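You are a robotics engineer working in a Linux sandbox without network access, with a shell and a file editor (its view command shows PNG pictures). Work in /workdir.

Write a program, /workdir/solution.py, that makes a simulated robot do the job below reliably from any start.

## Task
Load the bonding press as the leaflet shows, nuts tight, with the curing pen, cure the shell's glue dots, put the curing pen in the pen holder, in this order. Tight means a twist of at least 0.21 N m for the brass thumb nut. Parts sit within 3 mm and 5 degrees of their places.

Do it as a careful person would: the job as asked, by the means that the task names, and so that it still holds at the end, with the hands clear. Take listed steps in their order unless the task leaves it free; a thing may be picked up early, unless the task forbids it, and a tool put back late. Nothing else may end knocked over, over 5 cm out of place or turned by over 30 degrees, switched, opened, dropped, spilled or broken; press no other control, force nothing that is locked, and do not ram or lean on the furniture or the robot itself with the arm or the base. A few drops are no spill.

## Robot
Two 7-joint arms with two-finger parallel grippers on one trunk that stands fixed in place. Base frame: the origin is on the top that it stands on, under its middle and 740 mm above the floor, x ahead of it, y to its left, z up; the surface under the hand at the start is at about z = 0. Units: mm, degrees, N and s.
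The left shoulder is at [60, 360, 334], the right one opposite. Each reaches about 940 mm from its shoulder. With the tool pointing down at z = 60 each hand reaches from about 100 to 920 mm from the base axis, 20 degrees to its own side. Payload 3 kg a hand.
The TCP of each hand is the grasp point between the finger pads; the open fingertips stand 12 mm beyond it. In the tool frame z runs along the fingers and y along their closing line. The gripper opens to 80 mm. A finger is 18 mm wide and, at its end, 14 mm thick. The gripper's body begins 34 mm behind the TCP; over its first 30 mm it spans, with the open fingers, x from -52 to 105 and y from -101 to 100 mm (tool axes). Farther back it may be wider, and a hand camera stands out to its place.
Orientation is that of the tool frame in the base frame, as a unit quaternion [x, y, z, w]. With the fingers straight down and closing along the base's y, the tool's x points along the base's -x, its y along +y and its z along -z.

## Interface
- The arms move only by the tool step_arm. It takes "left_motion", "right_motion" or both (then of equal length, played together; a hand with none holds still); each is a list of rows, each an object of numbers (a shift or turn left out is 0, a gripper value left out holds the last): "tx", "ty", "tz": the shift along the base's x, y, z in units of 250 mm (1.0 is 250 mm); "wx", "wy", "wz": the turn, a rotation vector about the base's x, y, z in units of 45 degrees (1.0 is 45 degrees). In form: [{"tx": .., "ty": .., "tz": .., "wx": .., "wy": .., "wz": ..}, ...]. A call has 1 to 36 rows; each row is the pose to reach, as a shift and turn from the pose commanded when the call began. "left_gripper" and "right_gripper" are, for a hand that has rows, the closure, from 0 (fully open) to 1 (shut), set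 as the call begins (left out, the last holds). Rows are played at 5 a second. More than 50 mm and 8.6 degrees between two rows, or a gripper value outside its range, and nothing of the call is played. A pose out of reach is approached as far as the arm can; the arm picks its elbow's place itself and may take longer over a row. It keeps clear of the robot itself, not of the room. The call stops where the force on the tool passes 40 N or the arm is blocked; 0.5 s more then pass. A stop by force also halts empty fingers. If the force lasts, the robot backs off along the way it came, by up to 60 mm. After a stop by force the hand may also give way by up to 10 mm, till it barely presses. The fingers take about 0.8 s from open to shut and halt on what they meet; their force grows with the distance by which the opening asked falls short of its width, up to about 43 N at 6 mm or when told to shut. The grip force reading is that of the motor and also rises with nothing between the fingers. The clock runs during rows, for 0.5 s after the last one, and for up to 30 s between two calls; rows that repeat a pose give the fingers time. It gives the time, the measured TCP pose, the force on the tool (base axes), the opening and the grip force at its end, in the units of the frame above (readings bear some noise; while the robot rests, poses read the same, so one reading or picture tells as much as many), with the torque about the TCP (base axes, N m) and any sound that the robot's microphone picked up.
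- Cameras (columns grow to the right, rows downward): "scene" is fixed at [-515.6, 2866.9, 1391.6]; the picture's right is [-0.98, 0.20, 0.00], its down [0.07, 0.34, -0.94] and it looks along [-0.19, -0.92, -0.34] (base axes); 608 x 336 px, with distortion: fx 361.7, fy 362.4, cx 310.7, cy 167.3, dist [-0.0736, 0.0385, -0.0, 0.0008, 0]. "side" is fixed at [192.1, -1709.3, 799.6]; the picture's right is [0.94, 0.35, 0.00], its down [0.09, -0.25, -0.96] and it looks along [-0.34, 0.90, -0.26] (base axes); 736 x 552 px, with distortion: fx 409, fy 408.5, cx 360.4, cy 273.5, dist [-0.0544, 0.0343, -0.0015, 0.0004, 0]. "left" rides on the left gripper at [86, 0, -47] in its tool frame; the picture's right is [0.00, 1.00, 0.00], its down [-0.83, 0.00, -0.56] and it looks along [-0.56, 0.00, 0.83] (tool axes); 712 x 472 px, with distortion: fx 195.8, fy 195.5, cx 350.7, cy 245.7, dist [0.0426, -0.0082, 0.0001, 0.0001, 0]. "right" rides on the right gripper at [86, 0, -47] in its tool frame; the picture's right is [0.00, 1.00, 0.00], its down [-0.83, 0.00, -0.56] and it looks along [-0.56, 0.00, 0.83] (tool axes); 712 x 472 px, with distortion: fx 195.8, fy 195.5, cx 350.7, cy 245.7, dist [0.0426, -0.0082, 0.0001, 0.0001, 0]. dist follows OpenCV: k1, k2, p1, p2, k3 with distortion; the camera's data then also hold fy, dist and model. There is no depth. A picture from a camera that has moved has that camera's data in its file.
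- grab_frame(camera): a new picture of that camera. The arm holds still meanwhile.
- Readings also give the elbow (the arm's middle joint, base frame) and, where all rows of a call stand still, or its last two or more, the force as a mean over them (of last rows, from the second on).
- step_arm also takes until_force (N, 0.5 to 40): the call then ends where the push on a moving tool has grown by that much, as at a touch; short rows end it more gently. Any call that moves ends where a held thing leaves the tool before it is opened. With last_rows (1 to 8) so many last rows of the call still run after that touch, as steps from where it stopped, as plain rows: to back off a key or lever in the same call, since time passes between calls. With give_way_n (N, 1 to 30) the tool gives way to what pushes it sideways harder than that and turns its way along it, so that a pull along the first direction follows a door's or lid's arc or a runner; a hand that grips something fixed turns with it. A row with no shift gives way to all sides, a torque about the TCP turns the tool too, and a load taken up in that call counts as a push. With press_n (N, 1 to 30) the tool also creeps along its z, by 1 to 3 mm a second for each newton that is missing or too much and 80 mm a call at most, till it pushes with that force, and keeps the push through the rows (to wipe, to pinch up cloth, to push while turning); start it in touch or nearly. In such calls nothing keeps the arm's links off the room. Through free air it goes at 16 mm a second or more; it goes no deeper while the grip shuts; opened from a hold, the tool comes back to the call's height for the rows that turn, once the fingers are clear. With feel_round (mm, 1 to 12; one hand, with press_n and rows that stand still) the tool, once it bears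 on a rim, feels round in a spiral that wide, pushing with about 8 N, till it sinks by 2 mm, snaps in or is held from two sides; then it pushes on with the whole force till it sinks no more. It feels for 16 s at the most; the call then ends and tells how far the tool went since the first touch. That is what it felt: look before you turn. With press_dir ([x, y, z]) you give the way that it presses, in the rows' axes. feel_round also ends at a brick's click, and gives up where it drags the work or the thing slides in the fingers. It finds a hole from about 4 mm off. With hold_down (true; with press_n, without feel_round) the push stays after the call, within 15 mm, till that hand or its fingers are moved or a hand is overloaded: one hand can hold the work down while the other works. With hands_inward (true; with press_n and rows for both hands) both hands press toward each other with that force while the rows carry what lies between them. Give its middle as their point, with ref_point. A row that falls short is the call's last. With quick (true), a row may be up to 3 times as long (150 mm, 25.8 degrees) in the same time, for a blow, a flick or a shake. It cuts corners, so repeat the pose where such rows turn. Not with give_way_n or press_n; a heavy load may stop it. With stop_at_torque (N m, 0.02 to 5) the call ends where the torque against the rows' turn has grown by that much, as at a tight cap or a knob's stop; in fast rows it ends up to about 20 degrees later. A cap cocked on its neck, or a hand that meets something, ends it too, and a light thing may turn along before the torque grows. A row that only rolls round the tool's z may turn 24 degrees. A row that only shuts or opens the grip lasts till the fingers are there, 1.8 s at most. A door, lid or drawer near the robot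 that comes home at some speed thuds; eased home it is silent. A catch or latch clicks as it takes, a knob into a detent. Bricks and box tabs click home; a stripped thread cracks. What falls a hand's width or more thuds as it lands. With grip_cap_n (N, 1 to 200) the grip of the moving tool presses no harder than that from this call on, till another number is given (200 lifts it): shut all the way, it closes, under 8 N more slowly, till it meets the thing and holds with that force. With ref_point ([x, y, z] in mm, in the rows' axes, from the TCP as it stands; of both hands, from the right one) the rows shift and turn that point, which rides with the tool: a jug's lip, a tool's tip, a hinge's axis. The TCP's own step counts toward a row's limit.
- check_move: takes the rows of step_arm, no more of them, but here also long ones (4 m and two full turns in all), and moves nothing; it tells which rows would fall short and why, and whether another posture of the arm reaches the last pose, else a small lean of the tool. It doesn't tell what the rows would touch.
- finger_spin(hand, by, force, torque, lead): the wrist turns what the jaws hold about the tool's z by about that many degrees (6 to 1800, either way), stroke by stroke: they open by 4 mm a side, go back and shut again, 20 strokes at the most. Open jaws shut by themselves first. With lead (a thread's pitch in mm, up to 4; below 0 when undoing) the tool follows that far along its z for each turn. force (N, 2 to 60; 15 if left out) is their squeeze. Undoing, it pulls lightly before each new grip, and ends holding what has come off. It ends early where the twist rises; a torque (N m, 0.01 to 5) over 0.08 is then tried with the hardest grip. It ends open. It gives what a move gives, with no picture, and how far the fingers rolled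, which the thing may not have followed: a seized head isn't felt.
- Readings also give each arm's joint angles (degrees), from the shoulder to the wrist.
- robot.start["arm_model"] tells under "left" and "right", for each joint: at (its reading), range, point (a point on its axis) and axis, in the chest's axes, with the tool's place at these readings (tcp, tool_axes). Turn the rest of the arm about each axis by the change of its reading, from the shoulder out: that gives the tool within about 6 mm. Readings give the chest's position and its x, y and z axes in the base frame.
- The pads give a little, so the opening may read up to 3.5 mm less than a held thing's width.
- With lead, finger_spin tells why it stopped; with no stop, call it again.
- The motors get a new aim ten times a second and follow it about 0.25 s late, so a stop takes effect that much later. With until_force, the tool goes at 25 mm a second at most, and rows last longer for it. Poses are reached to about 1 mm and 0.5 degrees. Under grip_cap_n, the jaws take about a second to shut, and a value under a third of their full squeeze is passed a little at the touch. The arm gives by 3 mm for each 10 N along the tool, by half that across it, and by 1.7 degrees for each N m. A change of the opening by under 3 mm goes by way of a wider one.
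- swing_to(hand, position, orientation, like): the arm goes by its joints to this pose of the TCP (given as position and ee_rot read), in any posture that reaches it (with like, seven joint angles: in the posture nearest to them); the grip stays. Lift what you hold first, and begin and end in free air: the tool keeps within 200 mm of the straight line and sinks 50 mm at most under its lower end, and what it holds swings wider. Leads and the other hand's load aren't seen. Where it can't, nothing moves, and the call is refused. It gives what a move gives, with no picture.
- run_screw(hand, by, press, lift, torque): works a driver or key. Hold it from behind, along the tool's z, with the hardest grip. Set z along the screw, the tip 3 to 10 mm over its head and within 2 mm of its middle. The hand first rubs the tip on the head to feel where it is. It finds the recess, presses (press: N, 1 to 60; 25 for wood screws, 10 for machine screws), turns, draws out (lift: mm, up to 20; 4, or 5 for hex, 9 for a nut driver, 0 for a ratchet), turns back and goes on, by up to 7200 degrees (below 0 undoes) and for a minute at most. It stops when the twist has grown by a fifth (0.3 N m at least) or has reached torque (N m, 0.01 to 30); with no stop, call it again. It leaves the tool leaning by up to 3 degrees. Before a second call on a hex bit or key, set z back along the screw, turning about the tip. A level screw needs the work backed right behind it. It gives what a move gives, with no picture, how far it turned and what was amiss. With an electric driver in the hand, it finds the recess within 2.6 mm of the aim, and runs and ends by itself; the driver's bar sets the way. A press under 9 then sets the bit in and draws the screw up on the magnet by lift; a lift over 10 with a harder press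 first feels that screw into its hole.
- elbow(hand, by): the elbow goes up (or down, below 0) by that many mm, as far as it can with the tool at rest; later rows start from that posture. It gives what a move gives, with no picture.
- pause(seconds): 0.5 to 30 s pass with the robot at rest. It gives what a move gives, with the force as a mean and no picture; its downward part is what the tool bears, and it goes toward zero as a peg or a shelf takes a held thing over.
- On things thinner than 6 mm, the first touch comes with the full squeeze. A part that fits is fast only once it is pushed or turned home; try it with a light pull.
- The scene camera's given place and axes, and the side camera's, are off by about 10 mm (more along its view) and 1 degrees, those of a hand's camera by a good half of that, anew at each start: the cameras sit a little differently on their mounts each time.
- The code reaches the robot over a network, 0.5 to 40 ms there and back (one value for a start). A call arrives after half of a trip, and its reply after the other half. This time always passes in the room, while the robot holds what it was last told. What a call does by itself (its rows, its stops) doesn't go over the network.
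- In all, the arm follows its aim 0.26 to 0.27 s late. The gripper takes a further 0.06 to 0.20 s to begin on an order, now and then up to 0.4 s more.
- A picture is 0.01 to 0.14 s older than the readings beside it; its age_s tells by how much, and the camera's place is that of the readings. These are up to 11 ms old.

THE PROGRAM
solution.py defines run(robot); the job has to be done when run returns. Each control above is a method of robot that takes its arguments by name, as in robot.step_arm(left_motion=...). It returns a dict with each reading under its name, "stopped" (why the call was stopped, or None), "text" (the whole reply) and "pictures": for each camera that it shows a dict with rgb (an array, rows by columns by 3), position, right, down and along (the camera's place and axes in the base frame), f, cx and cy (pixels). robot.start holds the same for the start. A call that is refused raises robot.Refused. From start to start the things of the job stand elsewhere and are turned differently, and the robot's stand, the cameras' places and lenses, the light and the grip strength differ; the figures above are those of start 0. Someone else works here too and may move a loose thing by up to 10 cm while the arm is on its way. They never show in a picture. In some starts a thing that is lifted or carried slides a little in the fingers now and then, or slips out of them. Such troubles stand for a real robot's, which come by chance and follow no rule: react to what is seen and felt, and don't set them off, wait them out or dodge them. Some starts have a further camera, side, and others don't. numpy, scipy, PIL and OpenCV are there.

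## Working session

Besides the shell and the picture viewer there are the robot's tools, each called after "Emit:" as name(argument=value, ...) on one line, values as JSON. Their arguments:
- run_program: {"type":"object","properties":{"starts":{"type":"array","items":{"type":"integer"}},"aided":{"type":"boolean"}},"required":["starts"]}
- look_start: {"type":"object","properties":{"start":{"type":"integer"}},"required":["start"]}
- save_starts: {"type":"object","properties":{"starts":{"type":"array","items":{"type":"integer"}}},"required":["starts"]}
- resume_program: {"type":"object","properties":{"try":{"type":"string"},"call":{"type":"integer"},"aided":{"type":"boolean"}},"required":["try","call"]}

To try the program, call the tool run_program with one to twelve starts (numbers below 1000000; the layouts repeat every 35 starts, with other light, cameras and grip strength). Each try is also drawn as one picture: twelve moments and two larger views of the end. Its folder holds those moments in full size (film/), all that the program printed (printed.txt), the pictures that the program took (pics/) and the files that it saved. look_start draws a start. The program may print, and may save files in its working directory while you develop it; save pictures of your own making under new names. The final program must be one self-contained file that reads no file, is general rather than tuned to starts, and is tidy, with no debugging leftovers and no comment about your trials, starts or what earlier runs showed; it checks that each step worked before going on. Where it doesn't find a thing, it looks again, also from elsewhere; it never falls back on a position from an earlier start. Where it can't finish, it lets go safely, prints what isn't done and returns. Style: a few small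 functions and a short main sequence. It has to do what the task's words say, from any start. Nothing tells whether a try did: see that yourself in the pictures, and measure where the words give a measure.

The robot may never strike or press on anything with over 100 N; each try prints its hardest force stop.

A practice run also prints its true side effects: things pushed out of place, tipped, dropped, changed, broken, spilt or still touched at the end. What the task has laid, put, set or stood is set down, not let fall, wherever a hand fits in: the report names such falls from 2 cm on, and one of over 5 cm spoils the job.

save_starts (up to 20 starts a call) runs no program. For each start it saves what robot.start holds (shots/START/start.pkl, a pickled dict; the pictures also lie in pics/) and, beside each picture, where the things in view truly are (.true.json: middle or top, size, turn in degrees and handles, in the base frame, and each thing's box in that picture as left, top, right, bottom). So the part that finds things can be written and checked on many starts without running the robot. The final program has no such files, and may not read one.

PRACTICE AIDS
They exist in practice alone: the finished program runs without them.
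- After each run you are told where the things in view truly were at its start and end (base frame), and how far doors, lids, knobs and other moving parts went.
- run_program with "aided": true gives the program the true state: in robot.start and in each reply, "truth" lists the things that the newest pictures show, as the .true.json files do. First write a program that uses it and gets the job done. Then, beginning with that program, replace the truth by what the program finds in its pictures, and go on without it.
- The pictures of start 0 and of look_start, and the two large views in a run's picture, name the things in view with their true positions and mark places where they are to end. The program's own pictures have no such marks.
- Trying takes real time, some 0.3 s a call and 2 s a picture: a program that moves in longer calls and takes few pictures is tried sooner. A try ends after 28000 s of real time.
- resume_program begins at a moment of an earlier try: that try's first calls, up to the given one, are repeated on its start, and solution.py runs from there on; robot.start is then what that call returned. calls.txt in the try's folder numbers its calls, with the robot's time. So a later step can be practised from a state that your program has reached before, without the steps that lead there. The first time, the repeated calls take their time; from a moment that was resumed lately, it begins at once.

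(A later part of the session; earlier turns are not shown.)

```bash
cd /workdir; wc -l src/*.py; cat src/p1_core.py
```

```text
  265 src/p1_core.py
  247 src/p2_vision.py
  260 src/p3_things.py
  227 src/p4_plan.py
  388 src/p5_work.py
  143 src/p6_job.py
 1530 total
"""Loads the bonding press, tightens its nuts, cures the glue dots and puts the curing pen back.

Lengths are in mm and angles in degrees, in the base frame unless a name says otherwise.
"""
from collections import Counter, namedtuple
from contextlib import suppress
from copy import copy
from dataclasses import dataclass, replace
from functools import lru_cache
from itertools import islice, product

import cv2
import numpy as np
from scipy.ndimage import map_coordinates
from scipy.optimize import least_squares
from scipy.spatial.transform import Rotation as Rot

UP = np.array([0., 0., 1.])
CAMERA = np.array([86., 0., -47.])  # a hand camera's place in its tool frame
HIGH = 315.  # a fingertip height that clears everything on the bench
AT_REST = [25, 0, -85, 111, 0, 69, 0]  # joint angles that turn the shoulder's bulge out of the other arm's way

# Where the hands take pictures of the bench: bearing and distance from the arm's base, and lean.
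STATIONS = (45, 330, 20), (18, 480, 15), (0, 330, 20), (-14, 480, 15), (-45, 520, 15), (-40, 330, 20), (-80, 300, 20)
OTHER_STATIONS = (60, 300, 25), (30, 400, 10), (5, 500, 5), (-20, 270, 30), (-30, 470, 5), (-60, 400, 15), (-70, 260, 30)


class Trouble(Exception):
    """A step that did not work, and may be tried again."""


class GiveUp(Exception):
    """The job can't be finished."""


# ---------------------------------------------------------------- geometry

def wrap(angle, period=360.):
    return (angle + period / 2) % period - period / 2


def turn(yaw):
    return Rot.from_euler('z', yaw, degrees=True)


def heading(yaw):
    return np.array([np.cos(np.radians(yaw)), np.sin(np.radians(yaw)), 0.])


def bearing(vector):
    return np.degrees(np.arctan2(vector[1], vector[0]))


def gap(a, b):
    """Distance between two points, seen from above."""
    return float(np.hypot(a[0] - b[0], a[1] - b[1]))


def at_height(p, z):
    return np.array([p[0], p[1], z], float)


class Pose(namedtuple('Pose', 'p yaw lean')):
    """A hand's pose with level jaws. At yaw 0 its camera is on the robot's side; lean raises the camera."""

    @property
    def rot(self):
        return Rot.from_euler('yz', [180 + self.lean, self.yaw], degrees=True)

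    def shifted(self, by):
        return self._replace(p=self.p + by)

    def at_height(self, z):
        return self._replace(p=at_height(self.p, z))


# ---------------------------------------------------------------- the hands

class Hand:
    """One arm with its gripper and camera."""

    def __init__(self, robot, name):
        self.robot, self.name = robot, name
        self.side = 1 if name == 'left' else -1
        self.base = at_height(robot.start['arm_model'][name]['point'][0], robot.start['chest position'][2])
        self.mount = np.zeros(6)  # how the camera sits off its given place, in its own axes
        self.white = None  # the bench's colour in this camera
        self.held = None  # what it carries, in the tool frame
        self.grip = None  # how that was taken, and what for
        self.parked = False
        self.read(robot.start)

    def read(self, reply):
        self.reply = reply
        self.p = np.array(reply[self.name + '_position'], float)
        self.rot = Rot.from_quat(reply[self.name + '_ee_rot'])
        self.width = reply[self.name + '_grip_width']
        self.joints = list(reply[self.name + '_joint angles'])
        self.stopped = reply['stopped']
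        yaw = bearing(self.rot.apply([0, 1, 0])) - 90
        finger = self.rot.apply(UP)
        self.pose = Pose(self.p, yaw, np.degrees(np.arctan2(-finger @ heading(yaw), -finger[2])))

    def polar(self, pose):
        """Bearing, distance, height, wrist roll and lean of a pose, about this arm's own base."""
        azimuth = bearing(pose.p - self.base)
        return np.array([azimuth, gap(pose.p, self.base), pose.p[2],
                         wrap(pose.yaw - azimuth + 45 * self.side), pose.lean])

    def unpolar(self, azimuth, radius, z, roll, lean):
        return Pose(at_height(self.base + radius * heading(azimuth), z), azimuth + roll - 45 * self.side, lean)

    def slack(self, pose):
        """How far the arm stays from being folded up, stretched or out of wrist roll; below 0 it can't."""
        finger = pose.rot.apply(UP)
        wrist = pose.p - 207 * finger - self.base
        outward = at_height(wrist, 0) - (at_height(wrist, 0) @ finger) * finger
        span = np.linalg.norm(wrist - 88 * outward / np.linalg.norm(outward))
        return min(span - 228, 700 - span, np.hypot(*wrist[:2]) - 200, 2 * (150 - abs(self.polar(pose)[3])))

    def arc(self, start, end):
        """Poses on a way that is straight far from the arm's base and goes round it near by, so that the arm doesn't fold up."""
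        a, b = self.polar(start), self.polar(end)
        length = np.hypot(np.radians(b[0] - a[0]) * max(a[1], b[1]), np.linalg.norm((b - a)[1:3]))
        count = int(max(length / 40, np.hypot(abs(b[0] - a[0] + b[3] - a[3]), b[4] - a[4]) / 7.5)) + 1
        poses = []
        for k in range(1, count):
            step = a + (b - a) * k / count
            half, off = np.radians([min(abs(b[0] - a[0]) / 2, 80), min(abs(step[0] - (a[0] + b[0]) / 2), 80)])
            step[1] = max(step[1] * np.cos(half) / np.cos(off), min(step[1], 400))
            while step[1] < 400 and abs(step[3]) < 150 and self.slack(self.unpolar(*step)) < 0:
                step[1] += 5
            poses.append(self.unpolar(*step))
        return poses + [end]

    def rows(self, poses):
        rows, last = [], np.zeros(3)
        for pose in poses:
            spin = (pose.rot * self.rot.inv()).as_rotvec(degrees=True)
            if np.linalg.norm(spin - last) > 180:  # a turn that goes on past half a circle
                spin *= 1 - 360 / np.linalg.norm(spin)
            rows.append(dict(zip(('tx', 'ty', 'tz', 'wx', 'wy', 'wz'), map(float, [*(pose.p - self.p) / 250, *spin / 45]))))
            last = spin
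        return rows

    def call(self, control, **arguments):
        try:
            self.read(control(**arguments))
        except self.robot.Refused as refusal:
            raise Trouble(f'the robot refused a move: {refusal}') from refusal

    def step(self, rows, opening=None, **options):
        if opening is not None:
            options[self.name + '_gripper'] = float(np.clip(1 - opening / 80, 0, 1))
        self.call(self.robot.step_arm, **{self.name + '_motion': rows}, **options)

    def follow(self, poses, speed=42, rest=0, opening=None, **options):
        """Moves through the poses, by at most `speed` mm a row; False where something stopped it."""
        path, last = [], self.pose
        for pose in poses:
            yaw, lean = wrap(pose.yaw - last.yaw), pose.lean - last.lean
            count = int(max(np.linalg.norm(pose.p - last.p) / speed, np.hypot(yaw, lean) / 7.8)) + 1
            path += [Pose(last.p + (pose.p - last.p) * k, last.yaw + yaw * k, last.lean + lean * k)
                     for k in np.arange(1, count + 1) / count]
            last = pose
        path += [last] * rest
        while path:
            count = min(len(path), 36)
            while sum(abs(wrap(b.yaw - a.yaw)) for a, b in zip(path, path[1:count])) > 150:
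                count -= 1
            self.step(self.rows(path[:count]), opening, **options)
            if self.stopped:
                return False
            path = path[count:]
            if path and np.linalg.norm(path[0].p - self.p) > 48:
                return self.follow(path, speed, 0, opening, **options)
        return True

    def error(self, pose):
        return max(np.linalg.norm(pose.p - self.p), 2 * np.degrees((pose.rot * self.rot.inv()).magnitude()))

    def settle(self, pose, within=.5):
        """Corrects the small error that a move leaves."""
        for _ in range(4):
            if self.error(pose) < within or not self.follow([pose], speed=15, rest=1):
                break
        return self.error(pose) < within + 1.5

    def unwind(self):
        """Rolls the wrist back toward the middle of its range."""
        by = -self.side * (self.joints[6] + 45)
        self.follow([self.pose._replace(yaw=self.pose.yaw + by * k) for k in (.5, 1)])

    def swing_to(self, pose, joints):
        self.call(self.robot.swing_to, hand=self.name, position=pose.p.tolist(), orientation=pose.rot.as_quat().tolist(), like=joints)

    def set_opening(self, opening, **options):
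        self.step([{}] * (2 + int(abs(opening - self.width) / 25)), opening, **options)

    def look(self):
        return View(self.robot.grab_frame(camera=self.name)['pictures'][self.name], self)


class View:
    """A hand camera's picture, with the way between its pixels and the room."""

    def __init__(self, picture, hand):
        self.picture, self.hand, self.pose = picture, hand, hand.pose
        self.rgb = picture['rgb']
        self.given = np.array([picture['right'], picture['down'], picture['along']]).T
        self.lens = hand.p + hand.rot.apply(CAMERA)
        height, width = self.rgb.shape[:2]
        self.open = np.zeros((height, width), bool)  # off the picture's rim and clear of the hand's own fingers
        self.open[3:int(.64 * height), 3:-3] = True
        self.open[3:int(.9 * height), abs(np.arange(width) - picture['cx']) < .9 * hand.width] = True

    def without(self, mask):
        """The view with a part of it painted over in the colours round that part."""
        view, kept = copy(self), np.float32(~mask)
        paint = cv2.blur(self.rgb * kept[..., None], (25, 25)) / (cv2.blur(kept, (25, 25))[..., None] + 1e-6)
        view.rgb, view.open = np.where(mask[..., None], np.uint8(paint + .5), self.rgb), self.open & ~mask
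        return view

    @property
    def eye(self):
        return self.lens + self.given @ self.hand.mount[:3]

    @property
    def axes(self):
        return self.given @ cv2.Rodrigues(np.radians(self.hand.mount[3:]))[0]

    def distort(self, x, y):
        k1, k2, p1, p2 = self.picture.get('dist', [0] * 4)[:4]
        r = x * x + y * y
        gain = 1 + (k1 + k2 * r) * r
        return x * gain + 2 * p1 * x * y + p2 * (r + 2 * x * x), y * gain + 2 * p2 * x * y + p1 * (r + 2 * y * y)

    def pixels(self, points):
        x, y, z = np.tensordot(self.axes, points - self.eye, (0, -1))
        depth = np.maximum(z, np.sqrt(x * x + y * y) / 2.4 + 1e-6)
        x, y = self.distort(x / depth, y / depth)
        p = self.picture
        return np.stack([p['cx'] + p['f'] * x, p['cy'] + p.get('fy', p['f']) * y], -1)

    def rays(self, pixels):
        p, pixels = self.picture, np.asarray(pixels, float)
        x, y = u, v = (pixels[..., 0] - p['cx']) / p['f'], (pixels[..., 1] - p['cy']) / p.get('fy', p['f'])
        for _ in range(8):
            a, b = self.distort(x, y)
            x, y = x + u - a, y + v - b
        return np.stack([x, y, np.ones_like(x)], -1) @ self.axes.T

    def sees(self, points):
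        u, v = np.moveaxis(self.pixels(points), -1, 0).astype(int)
        return self.open[v.clip(0, self.open.shape[0] - 1), u.clip(0, self.open.shape[1] - 1)]

    def remoteness(self, points):
        """Low for what the camera sees from near and from above."""
        return np.sqrt((points - self.eye) ** 2 @ [2.2, 2.2, 1])

    def sample(self, image, points):
        pixels = self.pixels(points).astype(np.float32)
        if pixels.ndim == 3:
            return cv2.remap(image, pixels, None, cv2.INTER_LINEAR, borderMode=cv2.BORDER_REPLICATE)
        return map_coordinates(image, pixels.T[::-1], order=1, mode='nearest')
```

```bash
cd /workdir; cat src/p2*.py
```

```text
# ---------------------------------------------------------------- seeing

# A colour's range of hue and its usual strength, against the bench taken as white.
COLOURS = {'amber': (0, 35, .4), 'brass': (30, 60, .4), 'green': (62, 115, .4), 'teal': (115, 225, .1),
           'blue': (200, 240, .25), 'purple': (238, 290, .25)}


@lru_cache(maxsize=30)
def channel(view, name):
    """How strongly each pixel shows a colour, about 1 for the real thing; the other names give brightness."""
    rgb = view.rgb / np.float32(view.hand.white)
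    if name not in COLOURS:
        grey = rgb @ np.float32([1, 1, 1]) / 3
        if name == 'shine':  # the same in the shade as in the light
            return 5 * np.log(np.maximum(grey, .4))
        return (grey - 1) * {'light': 2, 'dark': -2}[name]
    low, high, usual = COLOURS[name]
    rgb = cv2.GaussianBlur(rgb, (0, 0), .6)
    hue, saturation, value = cv2.split(cv2.cvtColor(rgb, cv2.COLOR_RGB2HSV))
    strength = np.maximum(rgb @ np.float32([-.69, 1, -.31]), 0) if name == 'teal' else saturation * value
    strength *= np.clip(((high - low) / 2 - abs(wrap(hue - (low + high) / 2))) / 8 + .5, 0, 1) / usual
    if name == 'brass':  # its glare burns out red and green alike
        strength[(np.minimum(view.rgb[..., 0], view.rgb[..., 1]) > 235) & (saturation > .12)] = 1.5
    return strength


def bench_colour(views):
    points = Chart((330, 0, 0), (250, 600), 15).points(0)
    return np.median(np.concatenate([view.sample(view.rgb, points)[view.sees(points)] for view in views]), 0)


# A model's edge: the channel is higher inside than outside, or just differs if it isn't `signed`. It shows
# where `facing` holds the cosine between its normal and the way to the camera.
Edge = namedtuple('Edge', 'points normals channel facing signed', defaults=[True])
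ALL, FAR, NEAR, SIDE = (-2, 2), (-2, 0), (0, 2), (-.14, .14)


def circles(places, radius, z, colour, facing=ALL, sign=1):
    """Level circles. With sign -1 the channel is higher outside, with 0 on either side."""
    normals = np.array([heading(a) for a in np.arange(0, 360, 7.5 if facing == SIDE else 15 if radius > 6.5 else 22.5)])
    points = np.concatenate([at_height(place, z) + radius * normals for place in places])
    return Edge(points, (sign or 1) * np.tile(normals, (len(places), 1)), colour, facing, sign != 0)


def line(through, z, colour, facing=ALL, spacing=5.):
    """An edge through some points, with the inside on its right."""
    points, normals = [], []
    for a, b in zip(through, through[1:]):
        count = int(gap(a, b) / spacing) + 1
        points += list(np.linspace(at_height(a, z), at_height(b, z), 2 * count + 1)[1::2])
        normals += [heading(bearing(np.subtract(b, a)) + 90)] * count
    return Edge(np.array(points), np.array(normals), colour, facing)


def corners(x, y):
    return [(a * x, b * y) for a, b in ((1, 1), (1, -1), (-1, -1), (-1, 1))]


def rectangle(length, width, z, colour, facing=ALL, middle=(0, 0)):
    return line(np.add((corners(length / 2, width / 2) * 2)[:5], middle), z, colour, facing)


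def flanks(profile, z, colour):
    """The two sides of something that is as wide to the left of its x axis as to the right."""
    return [line(through, z, colour, ALL, 2.) for through in (profile, [(x, -y) for x, y in profile[::-1]])]


def band(x, radius, colour, signed=True):
    """An edge over the back of a cylinder that lies along x, with the inside toward -x."""
    points = [(x, radius * np.sin(a), radius * (1 + np.cos(a))) for a in np.linspace(-1.4, 1.4, 25)]
    return Edge(np.array(points), np.tile(heading(0), (25, 1)), colour, ALL, signed)


MIDDLE = [(0, 0)]
SHIFT, SLIDE, RISE, FREE = np.eye(6)[:2], np.eye(6)[[0, 1, 5]], np.eye(6)[2:3], np.eye(6)


def showing(view, edges, p, rot):
    """The parts of the edges that a view can show."""
    shown = []
    for edge in edges:
        points = p + rot.apply(edge.points)
        toward = rot.inv().apply(view.eye - points)[:, :2]
        cosine = (toward * edge.normals[:, :2]).sum(1) / (np.linalg.norm(toward, axis=1) + 1e-6)
        keep = (cosine >= edge.facing[0]) & (cosine < edge.facing[1]) & view.sees(points)
        if keep.sum() > 1:
            shown.append(edge._replace(points=edge.points[keep], normals=edge.normals[keep]))
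    return shown


def contrast(view, edges, places, turns, reach):
    """For each trial pose, the mean step of the picture across the edges."""
    steps = []
    for edge in edges:
        probes = np.concatenate([edge.points - reach * edge.normals, edge.points + reach * edge.normals])
        values = view.sample(channel(view, edge.channel), places[:, None] + probes @ turns.transpose(0, 2, 1))
        inside, outside = np.split(values, 2, axis=1)
        steps.append(np.tanh(inside - outside if edge.signed else abs(inside - outside)))
    return np.concatenate(steps, 1).mean(1)


def fit(edges, p, rot, views, moves=SLIDE, step=2.):
    """Moves a model, only in the ways listed (shift and turn, six numbers each), till its edges lie best
    on those of the pictures. Gives the place, the turn and the contrast."""
    shown = [(view, part) for view in views if (part := showing(view, edges, p, rot))]
    if not shown:
        return p, rot, 0.
    lever = max(np.linalg.norm(edge.points[:, :2], axis=1).max() for edge in edges)
    trials = np.array(list(product([0, 1, -1, 2, -2][:5 if len(moves) < 4 else 3], repeat=len(moves)))) @ moves
    for _ in range(30):
        places = p + step * trials[:, :3]
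        turns = Rot.from_rotvec(step / max(lever, 25) * trials[:, 3:]) * rot
        scores = np.mean([contrast(view, part, places, turns.as_matrix(), max(step, np.linalg.norm(p - view.eye) / 220))
                          for view, part in shown], 0)
        best = scores.argmax()
        p, rot = places[best], turns[best]
        if best == 0 or len(moves) < 4 and abs(trials[best]).max() < 1.5:
            step /= 2
        if step < .1:
            break
    return p, rot, scores[best]


def best_fit(edges, places, rots, views, moves, step=2.):
    return max((fit(edges, p, rot, views, moves, step) for p, rot in product(places, rots)), key=lambda result: result[2])


class Chart:
    """A level patch of the room, drawn from the views that look at each of its points most squarely."""

    def __init__(self, centre, half, cell):
        self.cell, self.level = cell, centre[2]
        self.x, self.y = (centre[k] + cell * np.arange(-(half[k] // cell), half[k] // cell + 1) for k in (0, 1))

    def points(self, z):
        x, y = np.meshgrid(self.x, self.y, indexing='ij')
        return np.stack([x, y, np.full_like(x, self.level + z, float)], -1)

    def lookup(self, view, z):
        """The column, row and remoteness of each point in a view, filled in from every eighth point."""
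        x, y = np.meshgrid(*(axis[0] + 8 * self.cell * np.arange(len(axis) // 8 + 2) for axis in (self.x, self.y)), indexing='ij')
        points = np.stack([x, y, np.full_like(x, self.level + z, float)], -1)
        coarse = np.float32(np.dstack([view.pixels(points), view.remoteness(points)]))
        return cv2.split(cv2.warpAffine(coarse, np.eye(2, 3) * 8, (len(self.y), len(self.x))))

    def draw(self, views, z, name, count=3, least=1, treat=lambda layer: layer):
        """The median of a channel over the best views at each point; 0 where too few see it."""
        costs = np.full((count, len(self.x), len(self.y)), np.inf, np.float32)
        layers = np.zeros_like(costs)
        for view in views:
            u, v, cost = self.lookup(view, z)
            layer = treat(cv2.remap(channel(view, name), u, v, cv2.INTER_LINEAR, borderMode=cv2.BORDER_REPLICATE))
            cost[cv2.remap(np.uint8(view.open), u, v, cv2.INTER_NEAREST) == 0] = np.inf
            for k in range(count):  # sorts it in among the best so far
                better = cost < costs[k]
                costs[k], cost = np.minimum(cost, costs[k]), np.maximum(cost, costs[k])
                layers[k], layer = np.where(better, layer, layers[k]), np.where(better, layers[k], layer)
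        seen = np.isfinite(costs)
        return np.median(np.where(seen, layers, layers[0]), 0) * seen[least - 1]

    def spots(self, views, z, sign, radius):
        """How much lighter (or darker) each point is than the circle round it, in the direction where that is least."""
        def treat(layer):
            layer = cv2.GaussianBlur(sign * layer, (0, 0), radius / 4.5 / self.cell)
            shifts = [np.round(heading(a)[:2] * radius / self.cell).astype(int) for a in range(0, 180, 30)]
            return layer - np.max([np.roll(layer, s, (0, 1)) + np.roll(layer, -s, (0, 1)) for s in shifts], 0) / 2
        return self.draw(views, z, 'shine', 5, 2, treat)

    def kernel(self, edge, yaw, reach):
        radius = int((np.linalg.norm(edge.points[:, :2], axis=1).max() + reach) / self.cell) + 2
        kernel = np.zeros((2 * radius + 1,) * 2, np.float32)
        for shift in np.array([-1, -.5, .5, 1]) * reach:
            cells = np.round(turn(yaw).apply(edge.points + shift * edge.normals)[:, :2] / self.cell).astype(int) + radius
            np.add.at(kernel, tuple(cells.T), -np.sign(shift) / 2 / len(cells))
        return cv2.GaussianBlur(kernel, (0, 0), .6)

    def match(self, views, edges, yaws, reach=4.):
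        """At each point, how well the worst of the edges matches at the best of the yaws, and that yaw."""
        images = [self.draw(views, float(edge.points[0, 2]), edge.channel) for edge in edges]
        images = [np.minimum(image, 1) if edge.channel in COLOURS else image for image, edge in zip(images, edges)]
        best, best_yaws = np.full_like(images[0], -9), np.zeros_like(images[0])
        for yaw in yaws:
            scores = np.min([cv2.filter2D(image, -1, self.kernel(edge, yaw, reach)) for image, edge in zip(images, edges)], 0)
            best_yaws[scores > best] = yaw
            best = np.maximum(best, scores)
        return best, best_yaws

    def peaks(self, scores, yaws, count=1, apart=20):
        """The highest scores, each with its place and yaw."""
        scores, points, found = scores.copy(), self.points(0), []
        for _ in range(count):
            cell = np.unravel_index(scores.argmax(), scores.shape)
            found.append((float(scores[cell]), points[cell], float(yaws[cell])))
            scores[np.linalg.norm(points - points[cell], axis=-1) < apart] = -9
        return found


# ---------------------------------------------------------------- the press and the cameras' mounts

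DECK = 64.  # the height of the press's deck
HOLES = corners(36, 36.5)  # in the press's frame, whose x runs from stud to stud
STUDS = [(78, 0), (-78, 0)]
RING = [circles(MIDDLE, 6.25, DECK, 'light'), circles(MIDDLE, 4.25, DECK, 'light', sign=-1)]


def find_press(views):
    """The rough middle and yaw of the press's dark deck."""
    chart = Chart((330, 0, 0), (330, 660), 4)
    (score, p, yaw), = chart.peaks(*chart.match(views, [rectangle(188, 106, DECK, 'dark')], np.arange(0, 180, 6), 16))
    if score < .3:
        raise Trouble('the press is not in sight')
    return p, yaw


def ring_pixels(view, p, yaw):
    """The pixels at which a view shows the bright rings round the four pin holes, by the hole's number."""
    found = {}
    for k, hole in enumerate(HOLES):
        chart = Chart(p + turn(yaw).apply(at_height(hole, 0)), (27, 27), 1)
        (_, place, _), = chart.peaks(*chart.match([view], RING, [0], 1.5))
        place, _, score = fit(RING, place, turn(0), [view], SHIFT, 1.)
        if score > .3 and view.sees(place + UP * DECK):
            found[k] = view.pixels(place + UP * DECK)
    return found if len(found) > 2 else {}


def calibrate(views, p, yaw):
    """Fits the cameras' mounts and the press's place to the rings, as seen in the views."""
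    hands = list({view.hand: 0 for view in views})
    holes = np.array([at_height(hole, DECK) for hole in HOLES])

    def misses(x):
        for k, hand in enumerate(hands):
            hand.mount = x[3 + 6 * k:9 + 6 * k].copy()
        places = at_height(x, 0) + turn(x[2]).apply(holes)
        return np.concatenate([(view.pixels(places[list(rings)]) - list(rings.values())).ravel() for view, rings in seen]
                              + [hand.mount * np.repeat([.02, .2], 3) for hand in hands])

    x = np.concatenate([p[:2], [yaw]] + [hand.mount for hand in hands])
    for _ in range(2):
        seen = [(view, rings) for view in views if (rings := ring_pixels(view, at_height(x, 0), x[2]))]
        if any(sum(view.hand is hand for view, _ in seen) < 3 for hand in hands):
            raise Trouble("the press's pin holes are not in sight")
        for scale in (4, 1, .3):
            x = least_squares(misses, x, loss='cauchy', f_scale=scale).x
    calibrate.info = np.median(abs(misses(x))), np.mean(abs(misses(x)) > 1), len(seen), len(views)
    return at_height(x, 0), x[2]
```

```bash
cd /workdir; cat src/p3*.py
```

```text
# ---------------------------------------------------------------- the things on the bench

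@dataclass(eq=False)
class Kind:
    """A sort of thing, in its own frame: origin under its middle, x along its length."""
    name: str
    marks: list  # the edges by which it is found
    edges: list  # the edges by which it is measured
    solids: list  # (x, y, length, width, height) blocks; width 0 makes a cylinder
    period: float = 180  # the turn after which it looks the same; 0 where it is round
    sure: float = .3  # the least contrast of the real thing
    entry: float = 5  # how far above its seat it is still free
    drop: float = 30  # from how far above its seat it is lowered
    play: float = 2  # stopping higher than this, it has not gone in

    @property
    def moves(self):
        return SLIDE if self.period else SHIFT

    @property
    def upright(self):
        return {fallen: standing for standing, fallen in FALLEN.items()}.get(self, self)


@dataclass(eq=False)
class Thing:
    kind: Kind
    p: np.ndarray
    rot: Rot
    score: float = 0.
    mark: float = 0.
    placed: bool = False
    checked: bool = False

    @property
    def yaw(self):
        return bearing(self.rot.apply([1, 0, 0]))

    @property
    def tilt(self):
        return np.degrees(np.arccos(np.clip(self.rot.apply(UP)[2], -1, 1)))

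    def point(self, local):
        return self.p + self.rot.apply(local)

    def within(self, frame):
        return Thing(self.kind, frame.rot.inv().apply(self.p - frame.p), frame.rot.inv() * self.rot)

    def out_of(self, frame):
        return Thing(self.kind, frame.p + frame.rot.apply(self.p), frame.rot * self.rot)

    def taken_as(self, kind):
        """A fallen thing described from its foot, where it is to be stood up as another kind."""
        if kind is self.kind:
            return self
        _, _, length, width, _ = self.kind.solids[0]
        return Thing(kind, self.point([-length / 2, 0, width / 2]), self.rot * Rot.from_euler('y', 90, degrees=True))


def block_corners(x, y, length, width, height):
    outline = corners(length / 2, width / 2) if width else [length / 2 * heading(a)[:2] for a in range(0, 360, 30)]
    return np.array([(x + u, y + v, z) for u, v in outline for z in (0, height)])


def slanted(edge, x, up):
    """An edge printed on a sheet that leans back by 27 degrees."""
    lean = Rot.from_euler('x', 63, degrees=True)
    return edge._replace(points=lean.apply(edge.points + [x, up, 0]), normals=lean.apply(edge.normals))


def wedge(width, height):
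    return [(0, 40 + z / 2, width, 90, z + 12) for z in np.arange(0, height, 12)]


DOTS = corners(45, 19)
PLATE_TOP = 17.7
SHELL_FLOOR, SHELL_RIM, GLASS_TOP = DECK + 3, DECK + 13, DECK + 17
RIM_CLEAR = SHELL_RIM + 13  # the lowest TCP height at which the fingertips clear the shell
STUD_START = 106.  # the foot of a nut that rests on a stud's tip
NUT_SEAT = GLASS_TOP + PLATE_TOP
PITCH = 1.25
TWIST = .3  # N m
SPIN_GRIP = 25  # N
MARK = .22

PIN = Kind('locating pin', [], [circles(MIDDLE, r, 30, 'shine') for r in (4.4, 5.1)], [(0, 0, 14, 0, 31)], 0, .25, 15, 40, 4)
SHELL = Kind('shell', [circles(DOTS, 4.5, 12, 'amber')], [circles(DOTS, 4.5, 13, 'amber')], [(0, 0, 104, 58, 13)], 180, .47, 24, 45, 4)
DISPLAY = Kind('display', [rectangle(56, 20, 12, 'green')], [rectangle(56, 20, 9, 'green'), rectangle(56, 20, 9, 'light')],
               [(0, 0, 64, 26, 9)], 180, .3, 15, 35, 9)
GLASS = Kind('glass', [rectangle(104, 58, 12, 'teal')], [rectangle(104, 58, 4, 'teal', FAR), rectangle(104, 58, 0, 'teal', NEAR)],
             [(0, 0, 104, 58, 4)], 180, .25, 11, 35)
PLATE = Kind('pressure plate', [circles(DOTS, 10, 18, 'brass'), rectangle(188, 60, 12, 'dark')],
             [circles(DOTS, 9.5, PLATE_TOP, 'brass'), circles(DOTS, 7, PLATE_TOP, 'brass', sign=-1)],
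             [(0, 0, 188, 60, 18), (0, 0, 32, 0, 45)], 180, .33, 33, 50)
NUT = Kind('thumb nut', [circles(MIDDLE, 14, 12, 'brass')],
           [circles(MIDDLE, 14, 14, 'brass', FAR), circles(MIDDLE, 4.2, 14, 'brass', NEAR, -1)], [(0, 0, 28, 0, 14)], 0, .4, 8, 35, 3)
PEN = Kind('curing pen', [circles(MIDDLE, 10, 110, 'purple')],
           [circles(MIDDLE, 8.5, 119.5, 'purple', FAR)] + [circles(MIDDLE, 9, z, 'purple', SIDE) for z in (60, 70, 105, 115)],
           [(0, 0, 18, 0, 122)], 0, .3, 55, 70, 5)
LYING_PIN = Kind('fallen pin', flanks([(-6, 5.5), (13, 5.5)], 7, 'shine'),
                 flanks([(-15.5, 0), (-15.5, 3.6), (-5.5, 3.6), (-5.5, 6.3), (9, 6.3), (15.3, 4.3), (15.3, 0)], 7, 'shine')
                 + [band(-5.5, 7, 'shine', signed=False)], [(0, 0, 31, 14, 14)], 360, .33)
LYING_PEN = Kind('fallen pen', [rectangle(92, 18, 9, 'purple', middle=(15, 0)), rectangle(6, 18, 15, 'light', middle=(-29, 0))],
                 flanks([(-31, 0), (-31, 9), (57, 9), (61, 5), (61, 0)], 9, 'purple') + [band(-27.5, 9, 'light')],
                 [(0, 0, 122, 18, 18)], 360, .4)
FALLEN = {PIN: LYING_PIN, PEN: LYING_PEN}
# The edges that show best in the fingers and on the press, where they are not the usual ones.
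IN_HAND = {PIN: [circles(MIDDLE, 4.8, 30.6, 'shine', sign=0)], PEN: [circles(MIDDLE, 7, 122, 'dark', FAR)]}
IN_PLACE = {PIN: [circles(MIDDLE, 4.7, 30.2, 'shine', NEAR)]}
LEAFLET = Kind('leaflet', [rectangle(116, 40, 40, 'dark', middle=(100, 22)), rectangle(80, 40, 44, 'dark', middle=(-100, 24))],
               [line([(205, 0), (-205, 0)], 0, 'light', spacing=7), slanted(rectangle(114, 64, 0, 'dark'), 101, 46)],
               wedge(440, 265), 360, .25)
CARD = Kind('card', [rectangle(140, 12, 0, 'dark')], [rectangle(140, 12, 3, 'dark')], wedge(210, 125), 360)
PRESS = Kind('press', [], [], [(0, 0, 200, 120, 8), (0, 0, 188, 106, DECK), (56, 0, 9, 22, 85), (-56, 0, 9, 22, 85)]
             + [(x, y, 10, 0, 111) for x, y in STUDS])
HOLDER = Kind('pen holder', [], [], [(0, 0, 80, 80, 10), (0, 0, 38, 0, 55)])
ARM_BASE = Kind('arm base', [], [], [(0, 0, 140, 0, 430), (0, 0, 168, 0, 2), (-60, 0, 186, 196, 25), (-70, 0, 170, 140, 140)])
TRUNK = Kind('trunk', [], [], [(0, 0, 104, 0, 330), (0, 0, 124, 0, 2), (-96, 0, 110, 0, 900)])
WALL = Kind('wall', [], [], [(470, 0, 100, 1900, 45), (560, 0, 140, 1900, 900)])  # from the press
SEATS = {PIN: [(*hole, DECK - 10) for hole in HOLES], SHELL: [(0, 0, DECK)], DISPLAY: [(0, 0, SHELL_FLOOR)],
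         GLASS: [(0, 0, SHELL_RIM)], PLATE: [(0, 0, GLASS_TOP)], NUT: [(*stud, STUD_START) for stud in STUDS]}


def measure(kind, p, yaw, views):
    """Fits a thing that stands level; the glass may also lie on its rest, at any slope."""
    views = sorted((view for view in views if view.sees(p + UP * kind.edges[0].points[0, 2])), key=lambda view: view.remoteness(p))[:4]
    if kind is GLASS:
        p, rot, _ = best_fit(kind.edges, [p + UP * z for z in (0, 7, 14)], [turn(yaw)], views, SLIDE)
        return Thing(kind, *fit(kind.edges, p, rot, views, FREE))
    if kind is LYING_PIN:
        places = [p + shift * heading(yaw) for shift in (-5, 0, 5)]
        return Thing(kind, *best_fit(kind.edges, places, [turn(yaw), turn(yaw + 180)], views, SLIDE, 1.))
    return Thing(kind, *fit(kind.edges, p, turn(yaw), views, kind.moves, max(2, kind.solids[0][2] / 70)))


def measure_at(seat, views):
    """Fits a part at its place or close to it; the display may have come to rest aslant."""
    kind, edges = seat.kind, IN_PLACE.get(seat.kind, seat.kind.edges)
    p, rot, score = fit(edges, seat.p, seat.rot, views, kind.moves, 1. if len(views) < 2 else 3.)
    return Thing(kind, *fit(edges, p, rot, views, FREE, .5)) if kind is DISPLAY else Thing(kind, p, rot, score)


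def sits_in(thing, seat):
    return (thing.score > (.6 if thing.kind is PIN else thing.kind.sure / 2) and np.linalg.norm(thing.p - seat.p) < 2.5
            and np.degrees((thing.rot * seat.rot.inv()).magnitude()) < 4)


class Bench:
    """Where everything is, and how much room that leaves."""

    def __init__(self, press, hands):
        self.press, self.pen_home = press, None
        self.fixed = [press, Thing(TRUNK, np.zeros(3), turn(0)), Thing(WALL, press.p, turn(0))]
        self.fixed += [Thing(ARM_BASE, at_height(hand.base, 0), turn(0)) for hand in hands]
        self.things = []
        self.grid = Chart(press.p + [70, 0, 0], (560, 1000), 2)
        self.top = Chart(press.p + [46, 0, 0], (372, 670), 2)
        self.low = np.zeros((len(self.grid.x), len(self.grid.y)), np.float32)

    def placed(self, kind):
        return [thing for thing in self.things if thing.kind is kind and thing.placed]

    def loose(self, kind):
        return [thing for thing in self.things if thing.kind in (kind, FALLEN.get(kind)) and (kind is PEN or not thing.placed)]

    def seats(self, kind):
        """The empty places that are meant for a kind."""
        seats = [self.pen_home] if kind is PEN else [Thing(kind, self.press.point(p), self.press.rot) for p in SEATS[kind]]
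        return [replace(seat, placed=True) for seat in seats if all(gap(seat.p, thing.p) > 10 for thing in self.placed(kind))]

    def levels(self):
        """Charts of the surfaces on the press that something may have fallen on."""
        return [Chart(at_height(self.press.p, z), (110, 110), 2) for z in (DECK, SHELL_RIM, GLASS_TOP, NUT_SEAT)]

    def cells(self, points):
        return tuple(((points[..., k] - axis[0]) / self.grid.cell + .5).clip(0, len(axis) - 1).astype(int)
                     for k, axis in enumerate((self.grid.x, self.grid.y)))

    def on_top(self, p):
        return self.top.x[0] + 60 < p[0] < self.top.x[-1] - 60 and self.top.y[0] + 60 < p[1] < self.top.y[-1] - 60

    def fill(self, heights, points, z):
        cv2.fillConvexPoly(heights, cv2.convexHull(np.int32(np.stack(self.cells(points)[::-1], -1))), float(z))

    def heights(self, without=()):
        """The height of what stands on each cell of the grid."""
        blocks = [thing.point(block_corners(*solid)) for thing in self.fixed + self.things if thing not in without
                  for solid in thing.kind.solids]
        heights = np.zeros_like(self.low)
        for block in sorted(blocks, key=lambda block: block[:, 2].max()):
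            self.fill(heights, block, block[:, 2].max())
        return np.maximum(heights, self.low)

    def unknown_part(self, view, heights, level):
        """The view without what is known to stand above a level."""
        height, width = view.open.shape
        rays = view.rays(np.stack(np.meshgrid(np.arange(1.5, width, 4), np.arange(1.5, height, 4)), -1))
        rays /= -np.minimum(rays[..., 2:], -.05)
        levels = [*np.arange(level + 1.5, 130, 6), *np.arange(130, view.eye[2] - 30, 25)]
        known = np.any([heights[self.cells(view.eye + rays * (view.eye[2] - z))] > z for z in levels], 0)
        return view.without(cv2.dilate(cv2.resize(np.uint8(known), (width, height)), np.ones((5, 5))) > 0)

    def search(self, kind, views, chart, yaws=None, count=1):
        """The things of a kind that the views show on a chart, outside what is known to be there."""
        heights = self.heights()
        floor = heights[self.cells(chart.points(0))] - chart.level
        free = (floor > -1) & (floor < (17 if kind is GLASS else 1))
        if chart.level:
            free = cv2.erode(np.uint8(free), np.ones((7, 7))) > 0
        if not free.any() or not views:
            return []
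        if kind in (PIN, LYING_PIN):  # they have no colour, so that parts of other things could pass for them
            views = [self.unknown_part(view, heights, chart.level) for view in views]
        if kind is PIN:
            foot = cv2.dilate(chart.spots(views, 0., -1, 15), np.ones((3, 3)))
            scores = np.sqrt(chart.spots(views, 31., 1, 7.5).clip(0, 1) * foot.clip(0, .8))
            yaws = 0 * scores
        else:
            scores, yaws = chart.match(views, kind.marks, np.arange(0, kind.period or 1, 6) if yaws is None else yaws)
        peaks = chart.peaks(np.where(free, scores, -9), yaws, count + 2)
        things = [replace(measure(kind, p, yaw, views), mark=score) for score, p, yaw in peaks if score > MARK]
        found = []
        for thing in sorted(things, key=lambda thing: -thing.mark * max(thing.score, 0)):
            if all(gap(thing.p, other.p) > 13 for other in found):
                found.append(thing)
        self.log = found
        return [thing for thing in found if thing.score > kind.sure][:count]

    def spot(self, kind, views, charts, count=1):
        """The things of a kind, upright or fallen, that the views show best."""
        found, best = [thing for shape, chart in product(filter(None, (kind, FALLEN.get(kind))), charts)
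                       for thing in self.search(shape, views, chart, count=count)], []
        for thing in sorted(found, key=lambda thing: -thing.score - .2 * (thing.kind is not kind)):
            if all(gap(thing.p, other.p) > (13 if thing.kind is other.kind else 20) for other in best):
                best.append(thing)
        return best[:count]

    def note_racks(self, views, chart):
        """Marks the blue rack and the glass's rest as obstacles."""
        points = chart.points(0)
        blue = (chart.draw(views, 6., 'blue') > .4) & (points[..., 0] < self.top.x[-1] - 30)
        blue = cv2.morphologyEx(np.uint8(blue), cv2.MORPH_CLOSE, np.ones((11, 11)))
        count, labels = cv2.connectedComponents(cv2.dilate(blue, np.ones((3, 3))))
        for label in range(1, count):
            self.fill(self.low, points[labels == label], 14)

    def take_stock(self, views):
        """Finds the furniture first, so that what is printed on it isn't taken for a part. Tells whether all is there."""
        back = Chart(self.press.p + [290, 0, 0], (130, 670), 2)
        for kind in LEAFLET, CARD:
            self.fixed += self.search(kind, views, back, yaws=np.arange(-117, -62, 3))
        for pen in self.search(PEN, views, self.top):
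            self.pen_home = measure(PEN, pen.p + 6 * UP, 0, views)
            self.things.append(replace(self.pen_home, placed=True))
            self.fixed.append(Thing(HOLDER, at_height(self.pen_home.p, 0), turn(0)))
        self.note_racks(views, self.top)
        for kind in PLATE, SHELL, DISPLAY, NUT, GLASS, PIN:
            self.things += self.spot(kind, views, [self.top], len(SEATS[kind]))
        return (all(len(self.loose(kind)) == len(SEATS[kind]) for kind in SEATS)
                and {LEAFLET, CARD, HOLDER} <= {thing.kind for thing in self.fixed})
```

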